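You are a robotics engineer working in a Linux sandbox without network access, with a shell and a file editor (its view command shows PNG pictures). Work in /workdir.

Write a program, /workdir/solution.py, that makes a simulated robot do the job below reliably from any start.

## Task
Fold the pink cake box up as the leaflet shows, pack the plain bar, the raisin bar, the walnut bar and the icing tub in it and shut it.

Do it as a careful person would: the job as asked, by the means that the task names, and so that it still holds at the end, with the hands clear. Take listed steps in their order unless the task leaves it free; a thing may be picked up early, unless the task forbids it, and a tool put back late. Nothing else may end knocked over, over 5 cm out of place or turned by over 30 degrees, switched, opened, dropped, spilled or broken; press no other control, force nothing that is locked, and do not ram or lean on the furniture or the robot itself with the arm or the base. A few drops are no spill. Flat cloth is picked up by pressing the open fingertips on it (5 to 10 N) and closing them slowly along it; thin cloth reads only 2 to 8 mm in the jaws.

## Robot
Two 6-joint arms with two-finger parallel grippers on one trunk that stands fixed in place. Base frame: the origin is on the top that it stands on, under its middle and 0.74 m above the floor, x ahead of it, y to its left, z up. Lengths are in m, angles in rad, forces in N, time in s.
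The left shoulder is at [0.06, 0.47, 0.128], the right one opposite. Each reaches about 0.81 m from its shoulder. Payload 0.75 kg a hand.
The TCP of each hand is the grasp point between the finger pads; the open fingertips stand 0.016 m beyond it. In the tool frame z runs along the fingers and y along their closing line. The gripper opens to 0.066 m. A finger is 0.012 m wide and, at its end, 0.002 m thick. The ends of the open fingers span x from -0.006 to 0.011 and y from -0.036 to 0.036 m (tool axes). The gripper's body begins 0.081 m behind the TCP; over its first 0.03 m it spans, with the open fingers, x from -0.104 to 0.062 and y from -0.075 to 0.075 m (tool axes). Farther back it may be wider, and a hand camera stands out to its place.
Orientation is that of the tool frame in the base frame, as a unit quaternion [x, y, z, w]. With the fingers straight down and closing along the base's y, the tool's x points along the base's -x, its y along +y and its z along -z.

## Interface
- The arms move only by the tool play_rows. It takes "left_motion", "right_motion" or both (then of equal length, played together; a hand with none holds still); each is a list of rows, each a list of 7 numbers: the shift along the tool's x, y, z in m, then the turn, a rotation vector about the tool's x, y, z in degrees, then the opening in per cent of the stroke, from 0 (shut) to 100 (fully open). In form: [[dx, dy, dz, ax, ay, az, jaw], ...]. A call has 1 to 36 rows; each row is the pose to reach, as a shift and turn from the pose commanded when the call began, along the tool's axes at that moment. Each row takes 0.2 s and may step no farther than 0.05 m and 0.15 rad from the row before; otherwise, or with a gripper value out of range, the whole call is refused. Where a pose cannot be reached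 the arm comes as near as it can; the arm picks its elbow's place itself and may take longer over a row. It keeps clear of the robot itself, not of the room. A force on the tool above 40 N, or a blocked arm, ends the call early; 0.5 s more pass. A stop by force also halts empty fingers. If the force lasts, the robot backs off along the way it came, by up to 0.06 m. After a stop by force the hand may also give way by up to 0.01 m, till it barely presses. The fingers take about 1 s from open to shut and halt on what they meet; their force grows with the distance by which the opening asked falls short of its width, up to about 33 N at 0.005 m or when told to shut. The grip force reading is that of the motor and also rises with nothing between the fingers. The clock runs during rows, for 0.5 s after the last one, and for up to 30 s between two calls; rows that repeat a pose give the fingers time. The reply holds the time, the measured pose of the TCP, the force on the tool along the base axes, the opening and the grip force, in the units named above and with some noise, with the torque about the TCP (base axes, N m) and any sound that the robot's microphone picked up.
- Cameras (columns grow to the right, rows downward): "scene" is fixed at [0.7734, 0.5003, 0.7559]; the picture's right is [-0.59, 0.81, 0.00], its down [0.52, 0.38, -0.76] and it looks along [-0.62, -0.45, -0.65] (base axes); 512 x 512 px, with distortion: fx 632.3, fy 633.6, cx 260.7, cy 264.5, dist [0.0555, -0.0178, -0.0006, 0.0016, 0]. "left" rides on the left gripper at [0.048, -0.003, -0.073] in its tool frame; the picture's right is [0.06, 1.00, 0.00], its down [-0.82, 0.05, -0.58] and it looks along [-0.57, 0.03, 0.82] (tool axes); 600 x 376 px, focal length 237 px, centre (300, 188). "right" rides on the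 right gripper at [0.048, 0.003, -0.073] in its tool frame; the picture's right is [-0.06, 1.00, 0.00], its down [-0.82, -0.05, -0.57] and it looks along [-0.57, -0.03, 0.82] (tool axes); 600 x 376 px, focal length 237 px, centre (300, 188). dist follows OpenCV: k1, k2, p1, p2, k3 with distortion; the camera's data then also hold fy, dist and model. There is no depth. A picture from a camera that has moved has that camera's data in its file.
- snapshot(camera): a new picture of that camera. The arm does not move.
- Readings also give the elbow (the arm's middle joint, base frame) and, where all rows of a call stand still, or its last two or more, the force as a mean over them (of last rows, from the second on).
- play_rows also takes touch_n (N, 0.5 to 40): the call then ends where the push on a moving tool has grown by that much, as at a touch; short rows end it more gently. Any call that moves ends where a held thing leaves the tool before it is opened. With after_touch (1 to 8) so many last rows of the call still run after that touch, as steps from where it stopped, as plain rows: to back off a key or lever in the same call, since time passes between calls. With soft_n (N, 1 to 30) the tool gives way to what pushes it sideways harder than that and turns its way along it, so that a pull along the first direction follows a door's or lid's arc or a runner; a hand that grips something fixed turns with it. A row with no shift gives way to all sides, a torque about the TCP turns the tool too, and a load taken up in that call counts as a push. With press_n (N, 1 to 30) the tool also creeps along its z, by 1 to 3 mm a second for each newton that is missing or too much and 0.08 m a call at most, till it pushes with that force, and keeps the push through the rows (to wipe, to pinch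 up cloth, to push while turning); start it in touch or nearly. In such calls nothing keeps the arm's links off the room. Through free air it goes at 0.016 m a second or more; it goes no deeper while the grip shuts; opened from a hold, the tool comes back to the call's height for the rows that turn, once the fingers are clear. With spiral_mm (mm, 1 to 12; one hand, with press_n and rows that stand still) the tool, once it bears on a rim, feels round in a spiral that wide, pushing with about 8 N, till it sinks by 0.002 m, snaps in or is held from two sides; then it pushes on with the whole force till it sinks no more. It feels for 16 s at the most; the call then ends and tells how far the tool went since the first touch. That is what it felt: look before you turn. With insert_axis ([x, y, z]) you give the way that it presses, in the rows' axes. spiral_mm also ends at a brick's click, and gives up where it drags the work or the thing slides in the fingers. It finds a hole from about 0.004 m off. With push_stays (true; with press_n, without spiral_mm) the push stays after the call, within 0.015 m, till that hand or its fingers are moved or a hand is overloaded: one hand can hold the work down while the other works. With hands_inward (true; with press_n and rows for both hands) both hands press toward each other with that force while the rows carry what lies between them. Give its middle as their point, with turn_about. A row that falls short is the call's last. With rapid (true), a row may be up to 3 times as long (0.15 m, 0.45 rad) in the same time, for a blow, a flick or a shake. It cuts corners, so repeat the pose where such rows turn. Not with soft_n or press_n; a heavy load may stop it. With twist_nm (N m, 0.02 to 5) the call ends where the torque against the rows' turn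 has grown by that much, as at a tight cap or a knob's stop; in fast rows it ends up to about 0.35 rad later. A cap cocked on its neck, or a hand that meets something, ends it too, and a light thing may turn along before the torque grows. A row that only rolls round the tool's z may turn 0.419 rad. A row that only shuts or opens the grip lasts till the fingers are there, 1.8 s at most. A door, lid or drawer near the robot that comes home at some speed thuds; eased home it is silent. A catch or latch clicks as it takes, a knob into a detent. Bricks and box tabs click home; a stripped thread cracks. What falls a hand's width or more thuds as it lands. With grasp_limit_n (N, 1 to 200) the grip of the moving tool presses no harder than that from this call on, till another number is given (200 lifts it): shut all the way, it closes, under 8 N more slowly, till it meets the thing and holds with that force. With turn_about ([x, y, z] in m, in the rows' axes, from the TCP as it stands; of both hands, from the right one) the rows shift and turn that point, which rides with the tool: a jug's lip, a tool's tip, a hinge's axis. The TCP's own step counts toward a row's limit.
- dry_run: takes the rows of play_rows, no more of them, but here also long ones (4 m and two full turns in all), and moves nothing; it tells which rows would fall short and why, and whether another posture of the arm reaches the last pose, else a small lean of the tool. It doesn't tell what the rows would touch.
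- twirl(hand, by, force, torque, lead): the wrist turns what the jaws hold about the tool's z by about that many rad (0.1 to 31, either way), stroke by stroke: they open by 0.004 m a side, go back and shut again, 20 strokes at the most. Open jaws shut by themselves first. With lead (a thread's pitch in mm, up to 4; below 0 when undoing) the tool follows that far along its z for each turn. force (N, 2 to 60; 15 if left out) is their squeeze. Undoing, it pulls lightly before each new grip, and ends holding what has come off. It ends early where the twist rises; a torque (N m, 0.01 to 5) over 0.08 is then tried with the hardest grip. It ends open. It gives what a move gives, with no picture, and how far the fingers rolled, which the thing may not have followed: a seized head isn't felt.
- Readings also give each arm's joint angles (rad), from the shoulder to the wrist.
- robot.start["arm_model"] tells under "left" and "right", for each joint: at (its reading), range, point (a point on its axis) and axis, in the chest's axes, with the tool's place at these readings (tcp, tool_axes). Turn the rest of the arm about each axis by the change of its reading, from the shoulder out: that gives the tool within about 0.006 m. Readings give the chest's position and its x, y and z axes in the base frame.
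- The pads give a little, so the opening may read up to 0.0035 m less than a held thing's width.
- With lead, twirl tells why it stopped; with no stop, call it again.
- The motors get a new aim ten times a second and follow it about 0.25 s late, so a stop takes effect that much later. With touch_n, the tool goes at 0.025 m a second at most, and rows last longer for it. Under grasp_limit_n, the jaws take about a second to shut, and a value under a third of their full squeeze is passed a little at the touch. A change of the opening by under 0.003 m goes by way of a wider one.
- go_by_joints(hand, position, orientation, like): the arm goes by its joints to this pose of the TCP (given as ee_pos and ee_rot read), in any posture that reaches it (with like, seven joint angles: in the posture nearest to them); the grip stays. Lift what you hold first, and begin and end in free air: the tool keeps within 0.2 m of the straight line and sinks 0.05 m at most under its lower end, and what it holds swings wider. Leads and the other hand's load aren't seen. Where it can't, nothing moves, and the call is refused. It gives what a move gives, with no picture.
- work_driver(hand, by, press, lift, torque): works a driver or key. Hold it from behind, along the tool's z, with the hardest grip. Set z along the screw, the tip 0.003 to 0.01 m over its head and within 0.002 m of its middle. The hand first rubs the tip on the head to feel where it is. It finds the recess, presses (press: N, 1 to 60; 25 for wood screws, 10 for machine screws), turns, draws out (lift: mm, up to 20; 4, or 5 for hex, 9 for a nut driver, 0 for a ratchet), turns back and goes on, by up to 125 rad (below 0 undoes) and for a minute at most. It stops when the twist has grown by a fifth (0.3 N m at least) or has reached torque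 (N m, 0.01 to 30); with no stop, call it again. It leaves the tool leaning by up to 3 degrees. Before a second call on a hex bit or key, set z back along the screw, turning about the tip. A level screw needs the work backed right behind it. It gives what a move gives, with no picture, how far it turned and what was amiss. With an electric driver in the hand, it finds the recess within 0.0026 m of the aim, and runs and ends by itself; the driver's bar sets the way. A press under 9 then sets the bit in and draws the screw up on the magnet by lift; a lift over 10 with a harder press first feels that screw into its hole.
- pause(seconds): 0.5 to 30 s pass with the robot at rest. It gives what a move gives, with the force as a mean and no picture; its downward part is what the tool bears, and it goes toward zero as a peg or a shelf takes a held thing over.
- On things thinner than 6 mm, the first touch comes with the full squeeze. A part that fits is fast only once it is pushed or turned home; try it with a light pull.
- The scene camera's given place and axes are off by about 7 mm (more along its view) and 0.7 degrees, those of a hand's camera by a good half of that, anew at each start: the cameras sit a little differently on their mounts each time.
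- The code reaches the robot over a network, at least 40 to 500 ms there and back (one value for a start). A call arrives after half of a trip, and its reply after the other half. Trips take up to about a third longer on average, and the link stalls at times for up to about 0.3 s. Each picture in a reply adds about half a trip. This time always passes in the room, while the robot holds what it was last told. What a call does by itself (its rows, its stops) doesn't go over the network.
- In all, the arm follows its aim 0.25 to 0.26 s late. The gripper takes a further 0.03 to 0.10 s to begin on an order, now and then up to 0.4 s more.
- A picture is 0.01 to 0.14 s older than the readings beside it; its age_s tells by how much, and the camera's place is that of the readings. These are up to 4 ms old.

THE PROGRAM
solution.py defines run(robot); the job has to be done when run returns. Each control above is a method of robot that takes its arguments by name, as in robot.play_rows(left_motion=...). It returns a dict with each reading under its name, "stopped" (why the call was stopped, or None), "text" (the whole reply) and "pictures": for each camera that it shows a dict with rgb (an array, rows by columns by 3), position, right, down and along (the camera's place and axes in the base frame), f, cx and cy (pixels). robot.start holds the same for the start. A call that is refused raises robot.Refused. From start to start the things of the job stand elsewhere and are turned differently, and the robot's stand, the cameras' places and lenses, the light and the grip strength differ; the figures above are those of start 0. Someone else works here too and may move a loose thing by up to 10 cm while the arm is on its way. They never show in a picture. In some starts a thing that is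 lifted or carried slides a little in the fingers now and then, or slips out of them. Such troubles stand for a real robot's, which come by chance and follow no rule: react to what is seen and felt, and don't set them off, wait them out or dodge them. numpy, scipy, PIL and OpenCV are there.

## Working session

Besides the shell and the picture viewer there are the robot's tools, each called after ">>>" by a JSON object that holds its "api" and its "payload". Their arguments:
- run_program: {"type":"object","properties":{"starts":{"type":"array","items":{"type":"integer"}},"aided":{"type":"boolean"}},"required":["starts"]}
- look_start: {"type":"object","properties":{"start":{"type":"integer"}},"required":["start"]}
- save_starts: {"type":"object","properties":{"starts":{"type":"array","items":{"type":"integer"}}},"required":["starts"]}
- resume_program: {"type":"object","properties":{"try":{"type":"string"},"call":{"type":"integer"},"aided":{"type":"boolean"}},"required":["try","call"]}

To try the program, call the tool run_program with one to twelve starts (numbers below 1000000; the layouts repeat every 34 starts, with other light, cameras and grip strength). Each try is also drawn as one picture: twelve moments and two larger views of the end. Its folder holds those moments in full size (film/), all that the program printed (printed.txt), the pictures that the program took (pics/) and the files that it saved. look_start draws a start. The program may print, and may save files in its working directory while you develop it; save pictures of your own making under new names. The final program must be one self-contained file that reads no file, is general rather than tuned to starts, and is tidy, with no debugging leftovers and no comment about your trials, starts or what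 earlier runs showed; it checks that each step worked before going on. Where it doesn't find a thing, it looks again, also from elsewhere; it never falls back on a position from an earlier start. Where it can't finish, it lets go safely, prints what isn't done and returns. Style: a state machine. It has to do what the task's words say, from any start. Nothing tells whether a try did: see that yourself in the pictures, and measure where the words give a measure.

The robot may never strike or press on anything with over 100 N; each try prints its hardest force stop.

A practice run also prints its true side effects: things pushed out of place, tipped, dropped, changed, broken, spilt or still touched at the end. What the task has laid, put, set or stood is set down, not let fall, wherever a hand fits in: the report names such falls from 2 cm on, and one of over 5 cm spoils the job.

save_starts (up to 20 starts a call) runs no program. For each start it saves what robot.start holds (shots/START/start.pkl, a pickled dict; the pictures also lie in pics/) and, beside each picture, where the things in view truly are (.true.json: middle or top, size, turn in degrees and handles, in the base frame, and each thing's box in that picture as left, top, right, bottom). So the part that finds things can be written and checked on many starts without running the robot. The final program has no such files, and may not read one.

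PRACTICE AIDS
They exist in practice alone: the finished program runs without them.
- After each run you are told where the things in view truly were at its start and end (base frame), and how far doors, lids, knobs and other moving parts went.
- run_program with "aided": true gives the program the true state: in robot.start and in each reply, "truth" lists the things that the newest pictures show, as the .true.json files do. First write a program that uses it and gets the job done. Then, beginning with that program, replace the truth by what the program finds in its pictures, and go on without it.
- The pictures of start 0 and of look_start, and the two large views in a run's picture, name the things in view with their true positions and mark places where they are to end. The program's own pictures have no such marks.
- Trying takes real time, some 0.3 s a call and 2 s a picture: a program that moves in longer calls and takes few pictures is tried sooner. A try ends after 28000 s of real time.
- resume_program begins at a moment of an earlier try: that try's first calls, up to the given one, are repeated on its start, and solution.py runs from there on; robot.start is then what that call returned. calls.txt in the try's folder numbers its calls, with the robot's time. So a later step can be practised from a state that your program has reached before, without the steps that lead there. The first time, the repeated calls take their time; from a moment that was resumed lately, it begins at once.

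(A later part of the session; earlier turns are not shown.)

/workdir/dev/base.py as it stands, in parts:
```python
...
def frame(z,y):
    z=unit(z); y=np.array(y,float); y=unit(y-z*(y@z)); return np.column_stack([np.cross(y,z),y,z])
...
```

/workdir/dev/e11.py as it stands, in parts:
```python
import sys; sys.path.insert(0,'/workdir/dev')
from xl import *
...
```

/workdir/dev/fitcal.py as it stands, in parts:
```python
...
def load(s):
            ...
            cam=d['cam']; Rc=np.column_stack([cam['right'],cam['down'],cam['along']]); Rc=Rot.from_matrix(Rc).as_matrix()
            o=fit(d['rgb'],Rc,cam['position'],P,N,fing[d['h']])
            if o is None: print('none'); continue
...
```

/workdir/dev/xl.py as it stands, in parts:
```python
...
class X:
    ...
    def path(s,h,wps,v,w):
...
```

View /workdir/v/a.png

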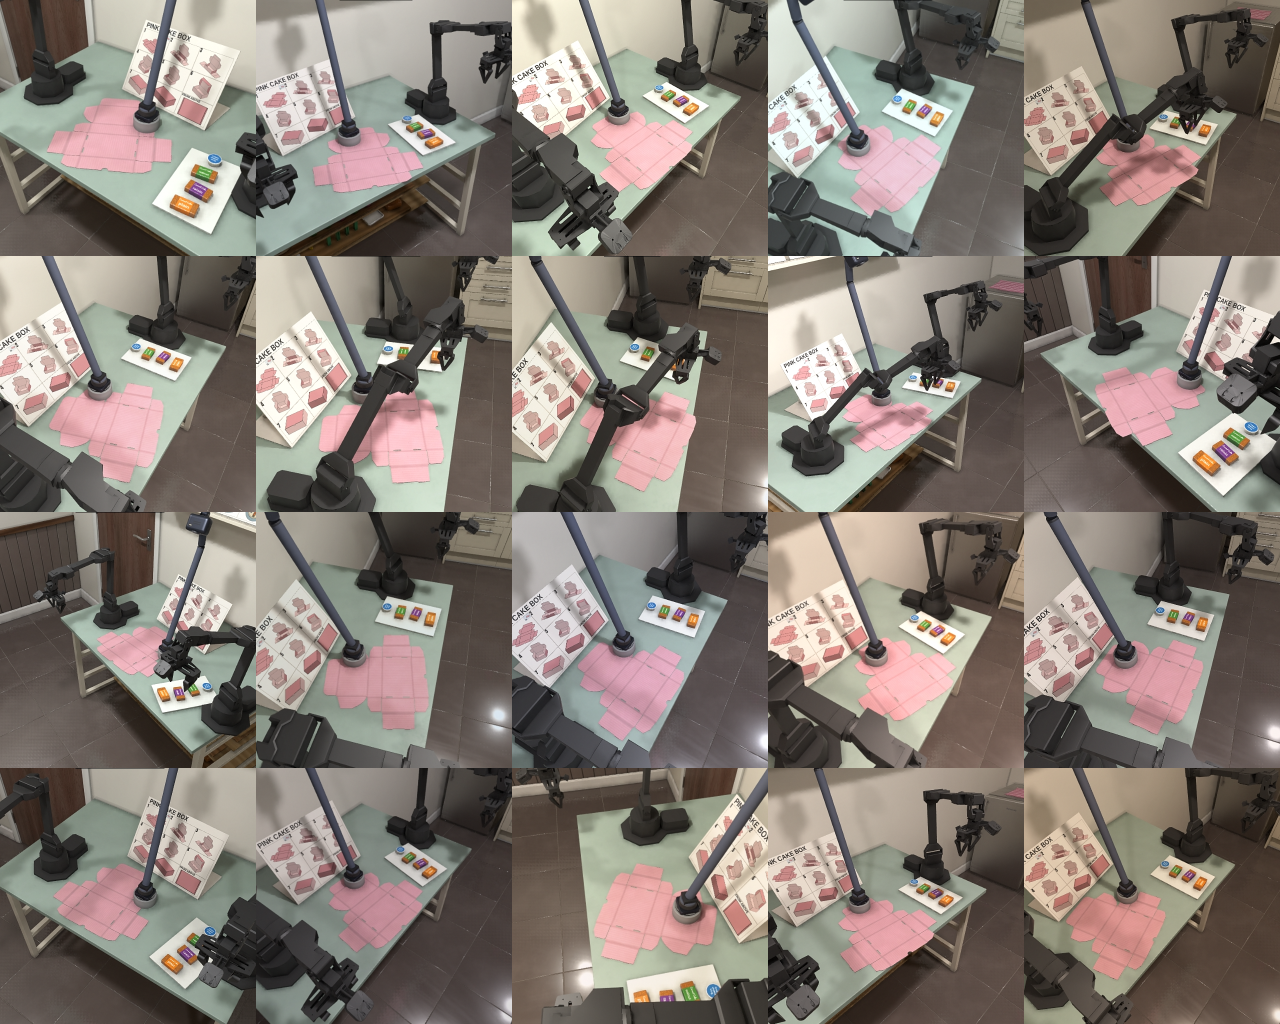

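```bash
mkdir -p /workdir/src; cd /workdir/src
cat > p0_math.py <<'E'
"""Fold the pink cake box, pack it and shut it.

Lengths are in mm, hinge and tool angles in degrees, joint angles in rad. A side is +1 (left) or -1 (right).
The box frame lies in the middle of the box's floor, x toward the front wall, y toward the left wall.
"""
import cv2
import numpy as np
from scipy import ndimage
from scipy.optimize import least_squares
from scipy.spatial.transform import Rotation

LEFT, RIGHT = 1, -1
SIDES = (RIGHT, LEFT)
UP = np.array([0.0, 0.0, 1.0])


class Failed(Exception):
    """A step cannot be finished."""


# ---------------------------------------------------------------- geometry

def vec(*values):
    return np.array(values, float)


def unit(v):
    return v / (np.linalg.norm(v, axis=-1, keepdims=True) + 1e-12)


def turn(rotvec):
    return Rotation.from_rotvec(rotvec).as_matrix()


def turn_of(matrix):
    return Rotation.from_matrix(matrix).as_rotvec()


def rx(a):
    c, s = np.cos(a), np.sin(a)
    return np.array([[1, 0, 0], [0, c, -s], [0, s, c]])


def ry(a):
    c, s = np.cos(a), np.sin(a)
    return np.array([[c, 0, s], [0, 1, 0], [-s, 0, c]])


def rz(a):
    c, s = np.cos(a), np.sin(a)
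    return np.array([[c, -s, 0], [s, c, 0], [0, 0, 1]])


def sin(degrees):
    return np.sin(np.radians(degrees))


def cos(degrees):
    return np.cos(np.radians(degrees))


def wrap(angle, period=360.0):
    return (angle + period / 2) % period - period / 2


# ---------------------------------------------------------------- the arms' kinematics

TOOL_AXES = np.array([[0, 0, 1.0], [0, 1, 0], [-1, 0, 0]])
UPPER_ARM, ELBOW_OFFSET, FOREARM, HAND, FINGERTIP = 300.0, 60.0, 300.0, 199.7, 16.0
JOINT_RANGE = np.array([[-3.05, 3.05], [-1.81, 1.22], [0.04, 3.1], [-3.05, 3.05], [-1.83, 2.19], [-3.05, 3.05]])
STROKE = 66.0


def tool(heading, pitch, roll=0.0):
    """The fingers point along a heading, pitch below level; with no roll the jaws close level, camera beneath."""
    return rz(np.radians(heading)) @ ry(np.radians(pitch)) @ TOOL_AXES @ rz(np.radians(roll))


def chain(side, q):
    """Axes and places of the six joints, and the pose of the fingertips."""
    shoulder = vec(60, 470 * side, 128)
    waist = rz(-side * q[0])
    elbow = shoulder + waist @ ry(q[1]) @ vec(ELBOW_OFFSET, 0, UPPER_ARM)
    forearm = waist @ ry(q[1] + q[2] - np.pi / 2) @ rx(-side * q[3])
    wrist = elbow + forearm[:, 0] * FOREARM
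    hand = forearm @ ry(q[4]) @ rx(-side * q[5]) @ TOOL_AXES
    axes = np.array([-side * UP, waist[:, 1], waist[:, 1], -side * forearm[:, 0], forearm[:, 1], -side * hand[:, 2]])
    places = np.array([shoulder, shoulder, elbow, wrist, wrist, wrist])
    return axes, places, wrist + hand[:, 2] * (HAND + FINGERTIP), hand


def forward(side, q):
    return chain(side, q)[2:]


def inverse(side, tip, hand, near):
    """The joint angles nearest to near that put the fingertips at a pose."""
    wrist = tip - hand[:, 2] * (HAND + FINGERTIP) - vec(60, 470 * side, 128)
    upper, bend = np.hypot(UPPER_ARM, ELBOW_OFFSET), np.arctan2(ELBOW_OFFSET, UPPER_ARM)
    reach = np.linalg.norm(wrist)
    if reach > upper + FOREARM - 0.5:
        raise Failed("a pose is out of reach")
    heading = np.arctan2(wrist[1], wrist[0])
    lift = np.arccos((upper ** 2 + reach ** 2 - FOREARM ** 2) / (2 * upper * reach))
    q1 = np.arctan2(np.hypot(*wrist[:2]), wrist[2]) - lift - bend
    q2 = np.pi + bend - np.arccos((upper ** 2 + FOREARM ** 2 - reach ** 2) / (2 * upper * FOREARM))
    m = (rz(heading) @ ry(q1 + q2 - np.pi / 2)).T @ hand @ TOOL_AXES.T
    options = [vec(-side * heading, q1, q2, -side * np.arctan2(g * m[1, 0], -g * m[2, 0]),
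                   g * np.arccos(np.clip(m[0, 0], -1, 1)), -side * np.arctan2(g * m[0, 1], g * m[0, 2]))
               for g in (1, -1)]
    return min(options, key=lambda q: np.abs(wrap(q - near, 2 * np.pi))[3:] @ vec(1, 1, 0.3))

E
cat > p1_blank.py <<'E'

# ---------------------------------------------------------------- the blank

def blank_panels():
    """Each panel's parent, a point on its crease, the crease's axis and its outline, on the flat blank."""
    def across(*half):
        return list(half) + [(x, -y) for x, y in reversed(half)]

    panels = {
        "floor": (None, None, None, across((-61, 96), (61, 96))),
        "front": ("floor", (61, 0), (0, -1), across((61, 93.5), (117, 93.5), (117, 10), (110, 7), (107, 0.1))),
        "back": ("floor", (-61, 0), (0, 1), across((-118, 93.5), (-61, 93.5))),
        "lid": ("back", (-118, 0), (0, 1), across((-238, 88), (-118, 88))),
        "tuck": ("lid", (-238, 0), (0, 1), across((-289, 70), (-285, 79.5), (-276, 83.5), (-238, 83.5))),
    }
    ear = [(63, 93.5), (115.5, 93.5), (113.5, 125), (100.5, 150), (66, 150), (63, 147)]
    wing = [(-119.5, 88), (-124.5, 101), (-137.5, 115), (-155, 127.5), (-171, 136), (-215, 136), (-231.5, 88)]
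    for s in SIDES:
        for kind, parent, crease, outline in (
                ("front ear", "front", 93.5, ear),
                ("back ear", "back", 93.5, [(-x, y) for x, y in ear]),
                ("wing", "lid", 88, wing),
                ("outer", "floor", 96, [(-61, 96), (61, 96), (61, 153), (-61, 153)]),
                ("top", ("outer", s), 153, [(-59, 153), (59, 153), (59, 157.7), (-59, 157.7)]),
                ("inner", ("top", s), 157.7, [(-57.5, 157.7), (57.5, 157.7), (55.5, 213), (-55.5, 213)])):
            panels[kind, s] = (parent, (0, s * crease), (s, 0), [(x, s * y) for x, y in outline])
    return panels


PANELS = blank_panels()
HINGES = [name for name in PANELS if name != "floor"]
HALF_CARD = 1.0


def rim_samples(outline, spacing=4.0):
    """Points along an outline, each with the outline's direction there."""
    corners = np.array([(x, y, 0.0) for x, y in outline])
    points, ways = [], []
    for a, b in zip(corners, np.roll(corners, -1, 0)):
        count = int(np.linalg.norm(b - a) / spacing)
        points += [a + (b - a) * (k + 0.5) / count for k in range(count)]
        ways += [unit(b - a)] * count
    return np.array(points), np.array(ways)


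RIMS = {name: rim_samples(panel[3]) for name, panel in PANELS.items()}


class Box:
    """Where the box lies and how far each crease is bent."""

    def __init__(self, x, y, yaw, angles=None):
        self.place = vec(x, y, yaw)
        self.angles = {name: 0.0 for name in HINGES} | (angles or {})

    def bent(self, angles):
        return Box(*self.place, self.angles | angles)

    @property
    def axes(self):
        return rz(np.radians(self.place[2]))

    def at(self, *point):
        return self.axes @ vec(*point) + vec(*self.place[:2], 0)

    def frames(self):
        """For each panel, the turn and shift that take its place on the flat blank into the base frame."""
        frames = {"floor": (self.axes, self.at(0, 0, HALF_CARD))}
        for name in HINGES:
            parent, crease, axis, _ = PANELS[name]
            axes, shift = frames[parent]
            bend, crease = turn(vec(*axis, 0) * np.radians(self.angles[name])), vec(*crease, 0)
            frames[name] = (axes @ bend, shift + axes @ (crease - bend @ crease))
        return frames

    def outlines(self):
        return {name: np.array([(x, y, 0.0) for x, y in PANELS[name][3]]) @ axes.T + shift
                for name, (axes, shift) in self.frames().items()}

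E
cat > p2_rig.py <<'E'

# ---------------------------------------------------------------- moving the arms

JOINT_FRICTION = vec(1.7, 12, 8, 2.7, 4, 2.7) / 1000
ROWS_PER_CALL = 36


def camera_mount(side):
    """Place and axes of a hand's camera in the frame of the fingertips."""
    along = unit(vec(-0.574, 0.034 * side, 0.818))
    right = vec(0.06 * side, 0.998, 0)
    right = unit(right - along * (right @ along))
    return vec(47.7, -2.7 * side, -73.2 - FINGERTIP), np.column_stack([right, np.cross(along, right), along])


def sag(side, q):
    """How far each joint's command lies beyond the joint when it only bears the arm."""
    axes, places, _, hand = chain(side, q)

    def rise(joint, arm):
        return np.cross(axes[joint], arm)[2]

    return vec(0, 44e-6 * rise(1, places[3] - places[1]), 23e-6 * rise(2, places[3] - places[2]),
               rise(3, 0.010 * hand[:, 2] - 0.0023 * hand[:, 0]), rise(4, 0.004 * hand[:, 2] - 0.001 * hand[:, 0]), 0)


class Arm:
    """One arm: its readings, their errors, and what it is believed to have been told."""

    def __init__(self, side, reading):
        self.side, self.name = side, "left" if side == LEFT else "right"
        self.errors = np.zeros(15)  # joint offsets, shift of the base, shift and turn of the camera
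        self.way = np.zeros(6)  # the way each joint last went, -1 to 1
        self.jaw = STROKE
        self.read(reading)
        self.resync()

    def read(self, reading):
        self.q = np.delete(reading[self.name + "_joint angles"], 2)
        self.force = vec(*reading[self.name + "_force"])
        self.width = 1000 * reading[self.name + "_width"]

    def resync(self):
        """Take the arm as standing free where it is read."""
        self.aim = self.q.copy()
        self.told = self.q + sag(self.side, self.q) + JOINT_FRICTION * self.way

    def pose(self, q=None, errors=None):
        """True pose of the fingertips."""
        errors = self.errors if errors is None else errors
        tip, hand = forward(self.side, (self.q if q is None else q) + errors[:6])
        return tip + errors[6:9], hand

    def camera(self, q, errors=None):
        errors = self.errors if errors is None else errors
        (tip, hand), (place, axes) = self.pose(q, errors), camera_mount(self.side)
        return tip + hand @ (place + errors[9:12]), hand @ turn(errors[12:15]) @ axes

    def joints(self, tip, hand, near=None):
        near = self.aim if near is None else near
        return inverse(self.side, tip - self.errors[6:9], hand, near) - self.errors[:6]

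    def line(self, waypoints, step=20.0, swing=7.0):
        """Rows along straight lines through (tip, hand, jaw) waypoints; None keeps a part as it is."""
        (tip, hand), jaw, q, rows = self.pose(self.aim), self.jaw, self.aim, []
        for waypoint in waypoints:
            new_tip, new_hand, new_jaw = (*waypoint, None, None)[:3]
            shift = np.zeros(3) if new_tip is None else new_tip - tip
            twist = np.zeros(3) if new_hand is None else turn_of(new_hand @ hand.T)
            opening = 0.0 if new_jaw is None else new_jaw - jaw
            count = int(max(np.linalg.norm(shift) / step, np.degrees(np.linalg.norm(twist)) / swing,
                            abs(opening) / 13) + 0.999) or 1
            for k in np.arange(1, count + 1) / count:
                q = self.joints(tip + shift * k, turn(twist * k) @ hand, q)
                rows.append((q, jaw + opening * k))
            tip, hand, jaw = tip + shift, turn(twist) @ hand, jaw + opening
        return rows

    def sweep(self, goal, jaw=None):
        """Rows straight through the joints to a posture."""
        poses = [forward(self.side, self.aim + (goal - self.aim) * k / 12) for k in range(13)]
        count = int(12 * max(max(np.linalg.norm(b[0] - a[0]) / 36, np.linalg.norm(turn_of(b[1] @ a[1].T)) / 0.115)
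                             for a, b in zip(poses, poses[1:]))) + 1
        return [(self.aim + (goal - self.aim) * (k + 1) / count, self.jaw if jaw is None else jaw)
                for k in range(count)]

    def encode(self, rows):
        """Rows as the robot takes them, led by what sag and friction will take away."""
        tip, hand = forward(self.side, self.told)
        origin, motion = tip - hand[:, 2] * FINGERTIP, []
        for q, jaw in rows:
            if (q < JOINT_RANGE[:, 0]).any() or (q > JOINT_RANGE[:, 1]).any():
                raise Failed(f"a pose is beyond the joints of the {self.name} arm")
            self.way = np.clip(self.way + (q - self.aim) / 0.002, -1, 1)
            self.aim, self.jaw = q, jaw
            self.told = q + sag(self.side, q) + JOINT_FRICTION * self.way
            new_tip, new_hand = forward(self.side, self.told)
            shift = hand.T @ (new_tip - new_hand[:, 2] * FINGERTIP - origin) / 1000
            motion.append([*map(float, shift), *map(float, np.degrees(turn_of(hand.T @ new_hand))),
                           float(np.clip(100 * jaw / STROKE, 0, 100))])
        return motion


class Rig:
    """Both arms and the cameras."""

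    def __init__(self, robot):
        self.robot = robot
        self.arms = {side: Arm(side, robot.start) for side in SIDES}
        self.scene_pose = None
        self.reply = robot.start

    def take(self, reply):
        self.reply = reply
        for arm in self.arms.values():
            arm.read(reply)

    def play(self, rows, free=True, **options):
        """Play rows of one arm or both; tells why they were stopped, if they were."""
        length = max(map(len, rows.values()))
        rows = {arm: own + own[-1:] * (length - len(own)) for arm, own in rows.items()}
        for first in range(0, length, ROWS_PER_CALL):
            motions = {arm.name + "_motion": arm.encode(own[first:first + ROWS_PER_CALL]) for arm, own in rows.items()}
            self.take(self.robot.play_rows(**motions, **options))
            if self.reply["stopped"]:
                break
        if free or self.reply["stopped"]:
            for arm in rows:
                arm.resync()
        return self.reply["stopped"]

    def move(self, arm, *waypoints, step=20.0, swing=7.0, free=True, **options):
        return self.play({arm: arm.line(waypoints, step, swing)}, free, **options)

    def settle(self, arm, tip, hand, tolerance=1.2):
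        """Take out what a move through free air has left undone."""
        for _ in range(3):
            now_tip, now_hand = arm.pose()
            if np.linalg.norm(now_tip - tip) < tolerance and np.linalg.norm(turn_of(hand @ now_hand.T)) < 0.02:
                break
            self.move(arm, (tip, hand), (None,))

    def reach(self, arm, *waypoints, **options):
        self.move(arm, *waypoints, **options)
        self.settle(arm, *waypoints[-1][:2])

    def swing_to(self, arm, tip, hand, jaw=None):
        """Go to a pose through the joints, with the wrist bent downward."""
        goal = arm.joints(tip, hand, vec(0, 0, 0, 0, 1.5, 0))
        self.play({arm: arm.sweep(goal, jaw)})

    def press(self, arm, force, stays=False):
        """Press down on what lies just below the fingertips."""
        down = forward(arm.side, arm.told)[1].T @ -UP
        self.play({arm: [(arm.aim, arm.jaw)] * 10}, False, press_n=force, insert_axis=list(map(float, down)),
                  **({"push_stays": True} if stays else {}))

    def pause(self, seconds):
        self.take(self.robot.pause(seconds=seconds))

    def look(self, arm=None):
        """A new picture of a hand's camera, or of the scene camera."""
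        name = arm.name if arm else "scene"
        view = View(self.robot.snapshot(camera=name)["pictures"][name])
        if arm:
            place, axes = camera_mount(arm.side)
            hand = view.axes @ axes.T
            view.arm, view.q = arm, inverse(arm.side, view.place - hand @ place, hand, arm.q)
            view.place, view.axes = arm.camera(view.q)
        elif self.scene_pose:
            view.place, view.axes = self.scene_pose
        return view

E
cat > p3_vision.py <<'E'

# ---------------------------------------------------------------- seeing the card

def sample(image, uv):
    return ndimage.map_coordinates(image, [uv[..., 1], uv[..., 0]], order=1, mode="nearest")


class View:
    """A picture, its camera, and which of its pixels show card or bare table."""

    def __init__(self, picture):
        self.rgb = np.asarray(picture["rgb"])
        self.place = 1000 * vec(*picture["position"])
        self.axes = Rotation.from_matrix(np.column_stack([picture[k] for k in ("right", "down", "along")])).as_matrix()
        self.focal = vec(picture["f"], picture.get("fy") or picture["f"])
        self.centre = vec(picture["cx"], picture["cy"])
        self.lens = picture.get("dist")
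        self.arm = self.q = None
        red, green, blue = np.moveaxis(cv2.GaussianBlur(self.rgb.astype(np.float32), (0, 0), 0.7) + 4, 2, 0)
        self.magenta, self.warmth, self.light = np.log(red * blue / green ** 2), np.log(red / blue), red
        self.rosiness = (red + blue) / 2 - green
        likely = (self.magenta > 0.17) & (red > 110) & (np.abs(self.warmth - 0.25) < 0.3)
        magenta, warmth = (np.median(self.magenta[likely]), np.median(self.warmth[likely])) if likely.sum() > 300 \
            else (0.33, 0.25)
        self.card = ((self.magenta > magenta - 0.17) & (np.abs(self.warmth - warmth - 0.03) < 0.2)
                     & (red > 70)).astype(np.float32)
        self.table = ((self.magenta < magenta - 0.39) & (np.abs(self.warmth - warmth + 0.25) < 0.2)
                      & (green > 60)).astype(np.float32)

    def project(self, points):
        local = (points - self.place) @ self.axes
        depth = np.maximum(local[..., 2], 5.0)
        x, y = local[..., 0] / depth, local[..., 1] / depth
        if self.lens is not None:
            k1, k2, p1, p2, k3 = self.lens
            r = np.minimum(x * x + y * y, 1.0)
            gain = 1 + k1 * r + k2 * r ** 2 + k3 * r ** 3
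            x, y = x * gain + 2 * p1 * x * y + p2 * (r + 2 * x * x), y * gain + p1 * (r + 2 * y * y) + 2 * p2 * x * y
        return np.stack([x, y], -1) * self.focal + self.centre

    def holds(self, uv):
        rows, columns = self.card.shape
        return (uv[..., 0] > 1) & (uv[..., 0] < columns - 2) & (uv[..., 1] > 1) & (uv[..., 1] < rows - 2)

    def cover(self, polygons):
        """Mask of what some polygons in space cover in the picture."""
        mask = np.zeros(self.card.shape, np.uint8)
        for corners in polygons:
            depth, kept = (corners - self.place) @ self.axes[:, 2] - 10, []
            for a, b, da, db in zip(corners, np.roll(corners, -1, 0), depth, np.roll(depth, -1)):
                kept += [a] * int(da > 0) + ([a + (b - a) * da / (da - db)] if da * db < 0 else [])
            if len(kept) > 2:
                cv2.fillPoly(mask, [np.round(self.project(np.array(kept)) * 8).astype(np.int32)], 1, cv2.LINE_8, 3)
        return mask

    def on_plane(self, image, xs, ys, height):
        """An image laid out on a level plane: rows along x, columns along y."""
        grid = np.stack(np.meshgrid(xs, ys, [height], indexing="ij"), -1)[:, :, 0]
        uv = self.project(grid)
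        uv[(grid - self.place) @ self.axes[:, 2] < 10] = -9
        return cv2.remap(image, *np.moveaxis(uv.astype(np.float32), 2, 0), cv2.INTER_LINEAR)


def find_blank(views, cell=4.0):
    """The flat blank's rough place, by trying every place and turn on the table; and the share of it that shows."""
    xs, ys = np.arange(-320, 720, cell), np.arange(-640, 560, cell)
    card = np.max([view.on_plane(view.card, xs, ys, 2) for view in views], 0)
    table = np.max([view.on_plane(view.table, xs, ys, 2) for view in views], 0)
    half, best = int(320 / cell), (-np.inf, None)
    for yaw in range(-60, 61, 2):
        shape = np.zeros((2 * half + 1, 2 * half + 1), np.float32)
        for corners in Box(0, 0, yaw).outlines().values():
            cv2.fillPoly(shape, [np.round((corners[:, 1::-1] / cell + half) * 8).astype(np.int32)], 1, cv2.LINE_8, 3)
        border = cv2.dilate(shape, np.ones((9, 9))) - shape
        score = (cv2.matchTemplate(card, shape - border, cv2.TM_CCORR)
                 - cv2.matchTemplate(table, shape, cv2.TM_CCORR)) / shape.sum()
        i, j = np.unravel_index(np.argmax(score), score.shape)
        if score[i, j] > best[0]:
            best = (score[i, j], Box(xs[i + half], ys[j + half], yaw))
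    return best[1], best[0]


def match_edges(view, box, radius):
    """Pair the box's silhouette with the card's edges in a picture: points, panels, gradients and misses in px."""
    frames, outlines = box.frames(), box.outlines()
    points = np.vstack([RIMS[name][0] @ axes.T + shift for name, (axes, shift) in frames.items()])
    ways = np.vstack([RIMS[name][1] @ axes.T for name, (axes, _) in frames.items()])
    owners = np.concatenate([[k] * len(RIMS[name][0]) for k, name in enumerate(frames)])
    faces = np.array([axes[:, 2] for axes, _ in frames.values()])[owners]
    uv = view.project(points)
    slope = np.stack([view.project(points + e * 0.1) - uv for e in np.eye(3)], -1) * 10
    normal = unit(np.einsum("nij,nj->ni", slope, ways)) @ np.array([[0, 1], [-1, 0]])
    cover = view.cover(outlines.values()).astype(np.float32)
    sides = [np.max([sample(cover, uv + s * d * normal) for d in (2.5, 5)], 0) > 0.3 for s in (1, -1)]
    normal[sides[0]] *= -1
    gradient = np.einsum("ni,nij->nj", normal, slope)
    keep = (sides[0] != sides[1]) & view.holds(uv) & ((points - view.place) @ view.axes[:, 2] > 25)
    points, owners, normal, gradient, uv, faces = (a[keep] for a in (points, owners, normal, gradient, uv, faces))
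    uv = uv + normal * HALF_CARD * np.abs((gradient * faces).sum(1))[:, None]

    offsets = np.arange(-radius - 3, radius + 3.1, 0.5)
    line = uv[:, None] + offsets[:, None] * normal[:, None]
    card, bare, inside = (np.cumsum(np.pad(a, ((0, 0), (1, 0))), 1) / 6 for a in (
        sample(view.card, line), sample(view.table, line), view.holds(line).astype(float)))
    score = (2 * card[:, 6:-6] - card[:, :-12] - card[:, 12:]) * (inside[:, 12:] - inside[:, :-12] > 1.99)
    offsets, each = offsets[5:-6] + 0.25, np.arange(len(uv))
    best = np.argmax(score + 0.3 * (bare[:, 12:] - bare[:, 6:-6]) - 0.3 * np.abs(offsets) / radius, 1)
    miss = offsets[best]
    profile = sample(view.rosiness, uv[:, None] + (miss[:, None] + np.arange(-3, 3.1, 0.5))[..., None] * normal[:, None])
    high, low = profile[:, :2].mean(1)[:, None], profile[:, -2:].mean(1)[:, None]
    miss = miss + 6.5 * (np.clip((profile - low) / np.maximum(high - low, 1), 0, 1).mean(1) - 0.5)
    beyond = uv + (miss + 3)[:, None] * normal
    weight = np.where(sample(view.table, beyond) > 0.5, 1.0, np.where(sample(view.light, beyond) > 75, 0.4, 0.1))
    weight = weight * (score[each, best] > 0.7)
    return points, owners, gradient, miss, weight


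def fit_box(views, box, radii, place_sd=(1e-3,) * 3, angle_sd=None, camera_sd=(1.0, 0.004)):
    """Move the box, its creases and the cameras, each within its doubt, till the silhouettes fit the pictures.

    Gives the box, the information matrix (box, creases, cameras) and the number of edge points that agree.
    """
    angle_sd = angle_sd or {}
    box, names, order = box.bent({}), list(angle_sd), list(PANELS)
    first = 3 + len(names)
    prior = 1 / vec(*place_sd, *angle_sd.values(), *([camera_sd[0]] * 3 + [camera_sd[1]] * 3) * len(views)) ** 2
    total = np.zeros(len(prior))
    carried = {name: [name] for name in names}
    for family in carried.values():
        for name in HINGES:
            family += [name] if PANELS[name][0] in family else []
    for radius in radii:
        frames, blocks = box.frames(), []
        for k, view in enumerate(views):
            points, owners, gradient, miss, weight = match_edges(view, box, radius)
            slopes = np.zeros((len(points), len(prior)))
            slopes[:, :2] = gradient[:, :2]
            slopes[:, 2] = np.radians(np.cross(points - box.at(0, 0, 0), gradient)[:, 2])
            for column, name in enumerate(names, 3):
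                (axes, shift), (_, crease, axis, _) = frames[name], PANELS[name]
                moment = np.cross(points - axes @ vec(*crease, 0) - shift, gradient) @ (axes @ vec(*axis, 0))
                slopes[:, column] = np.radians(moment) * np.isin(owners, [order.index(n) for n in carried[name]])
            slopes[:, first + 6 * k:first + 6 * k + 6] = -np.c_[gradient, np.cross(points - view.place, gradient)]
            blocks.append((slopes, miss, weight))
        slopes, miss, weight = (np.concatenate(parts) for parts in zip(*blocks))
        scale, trust = max(radius / 4, 0.7), weight / (1 + (miss / radius) ** 2)
        for _ in range(6):
            information = slopes.T @ (slopes * trust[:, None]) / (2 * scale) ** 2
            step = np.linalg.solve(information + np.diag(prior), slopes.T @ (trust * miss) / (2 * scale) ** 2 - prior * total)
            trust = weight / (1 + ((miss - slopes @ step) / scale) ** 2) ** 2
        total += step
        box.place += step[:3]
        for name, change in zip(names, step[3:]):
            box.angles[name] += change
        for view, change in zip(views, step[first:].reshape(-1, 6)):
            view.place, view.axes = view.place + change[:3], turn(change[3:]) @ view.axes
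    return box, information, float(trust.sum())


ERROR_SD = vec(0.012, 0.012, 0.012, 0.05, 0.05, 0.05, 5, 5, 5, 2, 2, 2, 0.005, 0.005, 0.005)


def calibrate(rig, box, sightings):
    """The arms' errors and the blank's place that best explain where the hand cameras were seen to be.

    A sighting is (arm, joints, camera place and axes in the box frame, root of their information matrix).
    """
    def misfit(x):
        errors, there = {RIGHT: x[3:18] * ERROR_SD, LEFT: x[18:] * ERROR_SD}, Box(*(box.place + x[:3]))
        parts = [x[:3] / 50, x[3:]]
        for arm, q, place, axes, root in sightings:
            own_place, own_axes = arm.camera(q, errors[arm.side])
            miss = root @ np.r_[there.axes.T @ (own_place - there.at(0, 0, 0)) - place,
                                turn_of(there.axes.T @ own_axes @ axes.T)]
            parts.append(miss / (1 + (miss @ miss) / 20) ** 0.35)
        return np.concatenate(parts)

    start = np.r_[np.zeros(3), rig.arms[RIGHT].errors / ERROR_SD, rig.arms[LEFT].errors / ERROR_SD]
    result = least_squares(misfit, start, method="lm", xtol=1e-4, ftol=1e-4)
    rig.arms[RIGHT].errors, rig.arms[LEFT].errors = result.x[3:18] * ERROR_SD, result.x[18:] * ERROR_SD
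    return Box(*(box.place + result.x[:3])), np.linalg.norm(result.fun[33:].reshape(-1, 6), axis=1)


def sight(view, box, doubt):
    """Where a hand's camera was, seen from the flat blank; None if too little of the blank shows."""
    radii = [r for r in (50, 50, 35, 35, 25, 18, 12, 8, 6, 4, 3, 3) if r <= 50 * doubt]
    _, information, support = fit_box([view], box, radii, camera_sd=(20 * doubt, 0.08 * doubt))
    if support < 40:
        return None
    into_box = np.kron(np.eye(2), box.axes.T)
    spread = np.linalg.inv(information[3:, 3:] + np.diag([1e-4] * 3 + [10.0] * 3))
    spread = into_box @ spread @ into_box.T + np.diag([0.6 ** 2] * 3 + [0.002 ** 2] * 3)
    return (view.arm, view.q, box.axes.T @ (view.place - box.at(0, 0, 0)), box.axes.T @ view.axes,
            np.linalg.inv(np.linalg.cholesky(spread)))

E
cat > ../dev/lib.py <<'E'
"""development: loads src/p*.py into one namespace"""
import glob,pickle,json,sys,os,time
for _f in sorted(glob.glob('/workdir/src/p[0-9]*.py')): exec(compile(open(_f).read(),_f,'exec'))
np.set_printoptions(precision=1,suppress=True,linewidth=170)
def overlay(view,box,name=None,col=(255,255,0)):
    im=cv2.resize(np.ascontiguousarray(view.rgb[...,::-1]),None,fx=2,fy=2,interpolation=cv2.INTER_CUBIC)
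    for P in box.outlines().values():
        for a,b in zip(P,np.roll(P,-1,0)):
            Q=a+(b-a)*np.linspace(0,1,12)[:,None]; Q=Q[(Q-view.place)@view.axes[:,2]>15]
            if len(Q)>1: cv2.polylines(im,[np.round((view.project(Q)*2+.5)*8).astype(np.int32)],False,col,1,cv2.LINE_AA,3)
    if name: cv2.imwrite(name,im)
    return im
E
cd ../dev; cat > t_scene.py <<'E'
from lib import *
for i in range(34):
    d=pickle.load(open(f'/workdir/shots/{i}/start.pkl','rb'))
    b=[x for x in json.load(open(f'/workdir/shots/{i}/pics/000_scene.true.json'))['things'] if x['name']=='pink cake box'][0]
    t=time.time(); v=View(d['pictures']['scene']); box,sc=find_blank([v]); tr=vec(*b['centre'][:2],0)*1000+[0,0,b['yaw']-90]
    b2,I,sup=fit_box([v],box,(8,5,3,3),(10,10,3),camera_sd=(1e-3,1e-6))
    print(i,box.place-tr,b2.place-tr,round(sc,2),round(sup),round(time.time()-t,1),end=' | ' if i%2==0 else '\n')
E
python3 t_scene.py
```

```text
0 [-19.   0.   0.] [-16.9  -2.5  -0.6] 0.89 261 0.9 | 1 [-2. 14. -2.] [-3.9 13.1 -1.3] 0.87 192 0.8
2 [-1. 21.  0.] [ 2.7 18.2 -0.5] 0.91 89 0.8 | 3 [-24.  -8.   1.] [-23.9  -8.1   0.5] 0.88 231 0.8
4 [  0. -11.  -1.] [ 0.7 -7.5  0. ] 0.82 149 0.8 | 5 [-17.   8.   0.] [-10.1   7.7  -0.3] 0.95 107 0.7
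6 [23.  4. -1.] [25.3  4.  -1. ] 0.83 99 0.7 | 7 [ -1. -15.  -1.] [  0.3 -11.4   0.1] 0.72 163 0.6
8 [21.  6.  0.] [18.   5.8 -0.4] 0.87 143 0.6 | 9 [10.  7.  1.] [8.9 4.  0.3] 0.87 199 0.6
10 [-4.  7. -1.] [-6.   9.  -0.3] 0.87 232 0.7 | 11 [-1.  2. -1.] [-4.   2.8 -0.2] 0.87 159 0.6
12 [12. -7. -1.] [13.2 -5.8 -1.1] 0.92 255 0.7 | 13 [3. 1. 0.] [ 2.7 -0.5 -0.5] 0.87 250 0.7
14 [ 5. -4.  0.] [ 5.7 -2.8 -0.1] 0.87 248 0.6 | 15 [-15.  -6.   0.] [-13.2  -6.8   0.1] 0.91 171 0.6
16 [-1. 17.  0.] [ 0.5 16.   0.1] 0.91 153 0.6 | 17 [-8.  0.  0.] [-7.7  0.6  0.1] 0.87 242 0.6
18 [ 2. -2.  0.] [ 0.4 -1.5  0.7] 0.88 144 0.6 | 19 [-2.  5.  1.] [-2.1  4.6  0.2] 0.94 277 0.6
20 [14.  1.  0.] [11.6  1.9 -0.1] 0.9 225 0.6 | 21 [1. 6. 1.] [-0.  5.  1.] 0.89 213 0.6
22 [  0. -28.   1.] [ -0.2 -28.8   0.3] 0.91 225 0.6 | 23 [ -3. -11.   0.] [-5.7 -9.8 -0.2] 0.79 151 0.6
24 [11.  4. -1.] [7.3 5.4 0.6] 0.42 125 0.8 | 25 [-6. 10. -1.] [-5.9  7.7 -0.4] 0.81 111 0.8
26 [-2. -5.  2.] [-2.6 -5.7  1.2] 0.9 193 0.8 | 27 [21.  7.  1.] [19.9  4.1 -0.2] 0.86 221 0.7
28 [-2.  6.  0.] [-2.9  8.4  0.2] 0.9 165 0.7 | 29 [ 5.  9. -1.] [ 5.3  7.6 -0.4] 0.61 134 0.6
30 [16.  4.  0.] [13.8  1.3 -0.6] 0.94 210 0.7 | 31 [-4.  9. -1.] [-4.  11.7 -0.6] 0.92 239 0.7
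32 [  5. -13.   0.] [  4.1 -13.5   0.1] 0.82 236 0.6 | 33 [ 17. -12.   0.] [ 17.8 -12.   -0. ] 0.93 228 0.7
```

```bash
cd /workdir/src
cat > p4_job.py <<'E'

# ---------------------------------------------------------------- the job

SURVEY = ((0, 90, 0, 330), (0, 88, 80, 280), (-25, 55, 90, 230), (25, 50, 0, 230), (-20, 45, 0, 210),
          (15, 55, -90, 230), (0, 80, -90, 200), (0, 70, 0, 190))


def facing(side, heading, pitch, roll=0.0):
    """A tool that points from its arm's side toward the other; headings above 0 turn it toward the robot."""
    return tool(-side * (90 + heading), pitch, -side * roll)


class Job:
    def __init__(self, robot):
        self.rig = Rig(robot)
        self.arms = self.rig.arms
        self.box = None

    def park(self, *sides):
        self.rig.play({self.arms[s]: self.arms[s].sweep(vec(0.2, -0.45, 1.75, 0, 1.7, 0), STROKE) for s in sides})

    def aim_camera(self, arm, target, hand, distance):
        """Swing a hand to where its camera sees a point just beyond the fingertips."""
        place = hand @ camera_mount(arm.side)[0]
        self.rig.swing_to(arm, target + unit(place) * distance - place, hand, STROKE)

    def find(self):
        self.park(*SIDES)
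        self.box, share = find_blank([self.rig.look()])

    def survey(self):
        """Learn each arm's errors from pictures of the flat blank."""
        sightings = []
        for side in SIDES:
            arm = self.arms[side]
            for heading, pitch, roll, distance in SURVEY:
                target = vec(max(self.box.place[0] - 10, 200), self.box.place[1] + 30, 0)
                self.aim_camera(arm, target, facing(side, heading, pitch, roll), distance)
                known = sum(seen[0] is arm for seen in sightings)
                seen = sight(self.rig.look(arm), self.box, 1.0 if known < 3 else 0.5)
                if seen:
                    sightings.append(seen)
                    self.box, misses = calibrate(self.rig, self.box, sightings)
            self.park(side)
        self.sightings = sightings
        print("survey", misses)

E
cd ../dev; cat >> lib.py <<'E'
TN={'front wall':'front','back wall':'back','lid':'lid','tuck flap':'tuck'}
for _n,_s in(('left',-1),('right',1)):
    for _a,_b in(('front ear','front ear'),('back ear','back ear'),('lid wing','wing'),('outer wall','outer'),('wall top','top'),('inner wall','inner')): TN[f'{_n} {_a}']=(_b,_s)
def sn(k): return k if isinstance(k,str) else {'front ear':'fe','back ear':'be','outer':'out','inner':'in'}.get(k[0],k[0])+'+-'[k[1]<0]
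class Spy:
    """counts calls, keeps truth, saves the job's state for resuming"""
    def __init__(s,robot,resume=None):
        s.r=robot; s.start=robot.start; s.Refused=robot.Refused; s.n=0; s.T={}; s.states={}; s.log=[]; s.resume=resume; s.job=None; s.keep(robot.start)
    def keep(s,r):
        for t in r.get('truth') or []: s.T[t['name'].replace('pink cake box ','')]=dict(t,n=s.n)
    def __getattr__(s,name):
        def call(**kw):
            s.n+=1; r=getattr(s.r,name)(**kw); s.keep(r)
            if r.get('stopped'): print(f'  STOP[{s.n}]',r['stopped'][:110])
            for k in r:
                if 'sound' in k or 'heard' in k: print(f'  SOUND[{s.n}]',k,r[k])
            if name=='snapshot':
                c=kw['camera']; cv2.imwrite(f'{s.n:03d}_{c}.png',r['pictures'][c]['rgb'][...,::-1])
            s.log.append((s.n,name,{k:v for k,v in r.items() if k not in('pictures','truth','text')},{c:{k:v for k,v in p.items() if k!='rgb'} for c,p in r.get('pictures',{}).items()},s.truebox() if s.T else None,{a.side:a.errors.copy() for a in s.job.arms.values()} if s.job else None))
            return r
        return call
    def attach(s,job):
        s.job=job
        if s.resume:
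            st=pickle.load(open(f'/workdir/runs/{s.resume[0]}/state{s.resume[1]}.pkl','rb')); s.n=s.resume[1]
            s.T={**st['T'],**{k:dict(v,n=s.n) for k,v in s.T.items()}}
            for side,d in st['arms'].items(): job.arms[side].__dict__.update(d)
            for k,v in st['job'].items(): setattr(job,k,v)
            job.box=Box(*st['box'][0],st['box'][1]); job.rig.scene_pose=st['scene']
        return job
    def mark(s,tag=''):
        j=s.job
        pickle.dump(dict(T=s.T,arms={k:dict(a.__dict__) for k,a in j.arms.items()},box=(j.box.place,j.box.angles),scene=j.rig.scene_pose,
            job={k:v for k,v in j.__dict__.items() if k not in('rig','arms','box','sightings') and not callable(v)}),open(f'state{s.n}.pkl','wb'))
        pickle.dump(s.log,open('log.pkl','wb')); print(f'MARK {s.n} {tag}')
    def truebox(s):
        b=s.T['pink cake box']; return vec(b['centre'][0]*1000,b['centre'][1]*1000,wrap(b['yaw']-90,180)),{TN[k]:t['now'] for k,t in s.T.items() if k in TN},b['tilt'],b['centre'][2]*1000
    def tr(s,tag=''):
        p,A,tilt,z=s.truebox()
        print(f'[{s.n}] {tag} box{p}'+(f' tilt{tilt} z{z:.0f}' if tilt or z>1.5 else ''),' '.join(f"{sn(TN[k])}={t['now']:.0f}" for k,t in s.T.items() if k in TN and t['n']==s.n and abs(t['now'])>1.5))
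    def st(s,arm,tag=''):
        b=s.job.box; p=b.axes.T@(arm.pose()[0]-b.at(0,0,0)); print(f'[{s.n}] {tag} {arm.name[0]} tip{p} F{b.axes.T@arm.force} w{arm.width:.0f}')
    def sync(s):
        p,A,_,_=s.truebox(); s.job.box=Box(*p,A); return s.job.box
def begin(robot,resume=None):
    d=Spy(robot,resume); j=d.attach(Job(d)); return d,j,j.rig,j.arms[LEFT],j.arms[RIGHT]
E
cat > ../solution.py <<'E'
import sys; sys.path.insert(0,'/workdir/dev')
from lib import *
def run(robot):
    d,j,rig,L,R=begin(robot)
    j.find(); print(j.box.place); j.survey(); print(j.box.place); d.tr()
    for a in(L,R): print(a.errors*([1000]*6+[1]*6+[1000]*3))
    off=j.box.place-d.truebox()[0]
    # shift the gauge onto the truth
    for a in(L,R):
        a.errors[6:8]-=off[:2]
    d.sync(); d.mark('surveyed')
    for a in (L,R):
        for p,H in ((vec(30,50*a.side,30),facing(a.side,0,65,0)),(vec(0,0,30),facing(a.side,20,80,90)),(vec(60,120*a.side,20),facing(a.side,-20,50,0))):
            p=j.box.at(*p); rig.swing_to(a,p+UP*60,H); rig.move(a,(p,H)); e1=a.pose()[0]-p; rig.settle(a,p,H); v=rig.look(a); p0,R0=v.place,v.axes
            _,I,sup=fit_box([v],j.box,(12,8,5,3,3),camera_sd=(5,.02)); print(a.name,e1,a.pose()[0]-p,v.place-p0,np.degrees(turn_of(v.axes@R0.T)),round(sup))
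            rig.move(a,(p+UP*60,H))
        j.park(a.side)
E
python3 - <<'E'
from lib import *
# offline check of the survey poses
for s in SIDES:
  for bx,by in((130,-150),(250,-30),(250,-150),(130,-30)):
    o=[]
    for h,p,r,dist in SURVEY:
        H=facing(s,h,p,r); pl=H@camera_mount(s)[0]; t=vec(max(bx-10,200),by+30,0)+unit(pl)*dist-pl
        try:
            q=inverse(s,t,H,vec(0,0,0,0,1.5,0)); o.append(f'{np.min(np.minimum(q-JOINT_RANGE[:,0],JOINT_RANGE[:,1]-q)):.2f}/z{t[2]:.0f}/x{t[0]:.0f}')
        except Failed: o.append('far')
    print(s,bx,by,*o)
E
```

```text
-1 130 -150 0.67/z202/x194 0.85/z157/x116 0.62/z95/x119 0.74/z48/x247 0.20/z32/x162 -0.01/z91/x276 0.86/z85/x247 0.74/z59/x198
-1 250 -30 0.62/z202/x234 0.71/z157/x156 0.90/z95/x159 0.95/z48/x287 0.62/z32/x202 0.08/z91/x316 0.78/z85/x287 1.03/z59/x238
-1 250 -150 0.67/z202/x234 0.85/z157/x156 0.63/z95/x159 0.87/z48/x287 0.27/z32/x202 0.02/z91/x316 0.77/z85/x287 0.82/z59/x238
-1 130 -30 0.63/z202/x194 0.72/z157/x116 0.69/z95/x119 0.99/z48/x247 0.58/z32/x162 0.12/z91/x276 0.84/z85/x247 1.08/z59/x198
1 130 -150 0.40/z202/x194 far 0.81/z95/x119 0.79/z48/x247 0.93/z32/x162 0.41/z91/x276 0.36/z85/x247 0.75/z59/x198
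1 250 -30 0.62/z202/x234 0.71/z157/x156 0.90/z95/x159 0.95/z48/x287 0.62/z32/x202 0.08/z91/x316 0.78/z85/x287 1.03/z59/x238
1 250 -150 0.35/z202/x234 far 0.83/z95/x159 0.72/z48/x287 0.91/z32/x202 0.38/z91/x316 0.18/z85/x287 0.70/z59/x238
1 130 -30 0.63/z202/x194 0.72/z157/x116 0.69/z95/x119 0.99/z48/x247 0.58/z32/x162 0.12/z91/x276 0.84/z85/x247 1.08/z59/x198
```

```bash
cd /workdir/src; python3 - <<'E'
s=open('p4_job.py').read()
s=s.replace("""SURVEY = ((0, 90, 0, 330), (0, 88, 80, 280), (-25, 55, 90, 230), (25, 50, 0, 230), (-20, 45, 0, 210),
          (15, 55, -90, 230), (0, 80, -90, 200), (0, 70, 0, 190))""","""SURVEY = ((0, 88, 0, 330), (0, 70, 0, 210), (20, 75, 70, 260), (10, 55, 90, 220), (35, 55, 0, 260), (-15, 50, 0, 280),
          (-10, 60, -80, 230), (0, 80, -90, 200))""")
s=s.replace("target = vec(max(self.box.place[0] - 10, 200), self.box.place[1] + 30, 0)","target = vec(max(self.box.place[0] - 10, 200), max(self.box.place[1], -60), 0)")
open('p4_job.py','w').write(s)
E
cd ../dev; python3 - <<'E'
from lib import *
for s in SIDES:
  for bx,by in((130,-150),(250,-30),(250,-150),(130,-30)):
    o=[]
    for h,p,r,dist in SURVEY:
        H=facing(s,h,p,r); pl=H@camera_mount(s)[0]; t=vec(max(bx-10,200),max(by,-60),0)+unit(pl)*dist-pl
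        try:
            q=inverse(s,t,H,vec(0,0,0,0,1.5,0)); o.append(f'{np.min(np.minimum(q-JOINT_RANGE[:,0],JOINT_RANGE[:,1]-q)):.2f}/z{t[2]:.0f}/x{t[0]:.0f}')
        except Failed: o.append('far')
    print(s,bx,by,*o)
E
```

```text
-1 130 -150 0.72/z198/x194 0.89/z73/x197 1.06/z130/x152 0.74/z88/x155 1.06/z72/x278 0.32/z67/x152 0.87/z91/x246 0.95/z85/x247
-1 250 -30 0.70/z198/x234 1.06/z73/x237 1.10/z130/x192 0.90/z88/x195 0.95/z72/x318 0.45/z67/x192 0.86/z91/x286 0.86/z85/x287
-1 250 -150 0.71/z198/x234 0.97/z73/x237 1.10/z130/x192 0.81/z88/x195 1.00/z72/x318 0.38/z67/x192 0.76/z91/x286 0.87/z85/x287
-1 130 -30 0.71/z198/x194 0.99/z73/x197 1.13/z130/x152 0.83/z88/x155 1.04/z72/x278 0.39/z67/x152 0.95/z91/x246 0.92/z85/x247
1 130 -150 0.63/z198/x194 0.98/z73/x197 1.00/z130/x152 1.08/z88/x155 0.87/z72/x278 0.67/z67/x152 1.03/z91/x246 0.64/z85/x247
1 250 -30 0.64/z198/x234 1.02/z73/x237 1.05/z130/x192 1.09/z88/x195 0.85/z72/x318 0.61/z67/x192 1.02/z91/x286 0.68/z85/x287
1 250 -150 0.60/z198/x234 0.94/z73/x237 0.96/z130/x192 1.03/z88/x195 0.79/z72/x318 0.71/z67/x192 0.97/z91/x286 0.58/z85/x287
1 130 -30 0.66/z198/x194 1.06/z73/x197 1.10/z130/x152 1.03/z88/x155 0.93/z72/x278 0.57/z67/x152 1.11/z91/x246 0.75/z85/x247
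```

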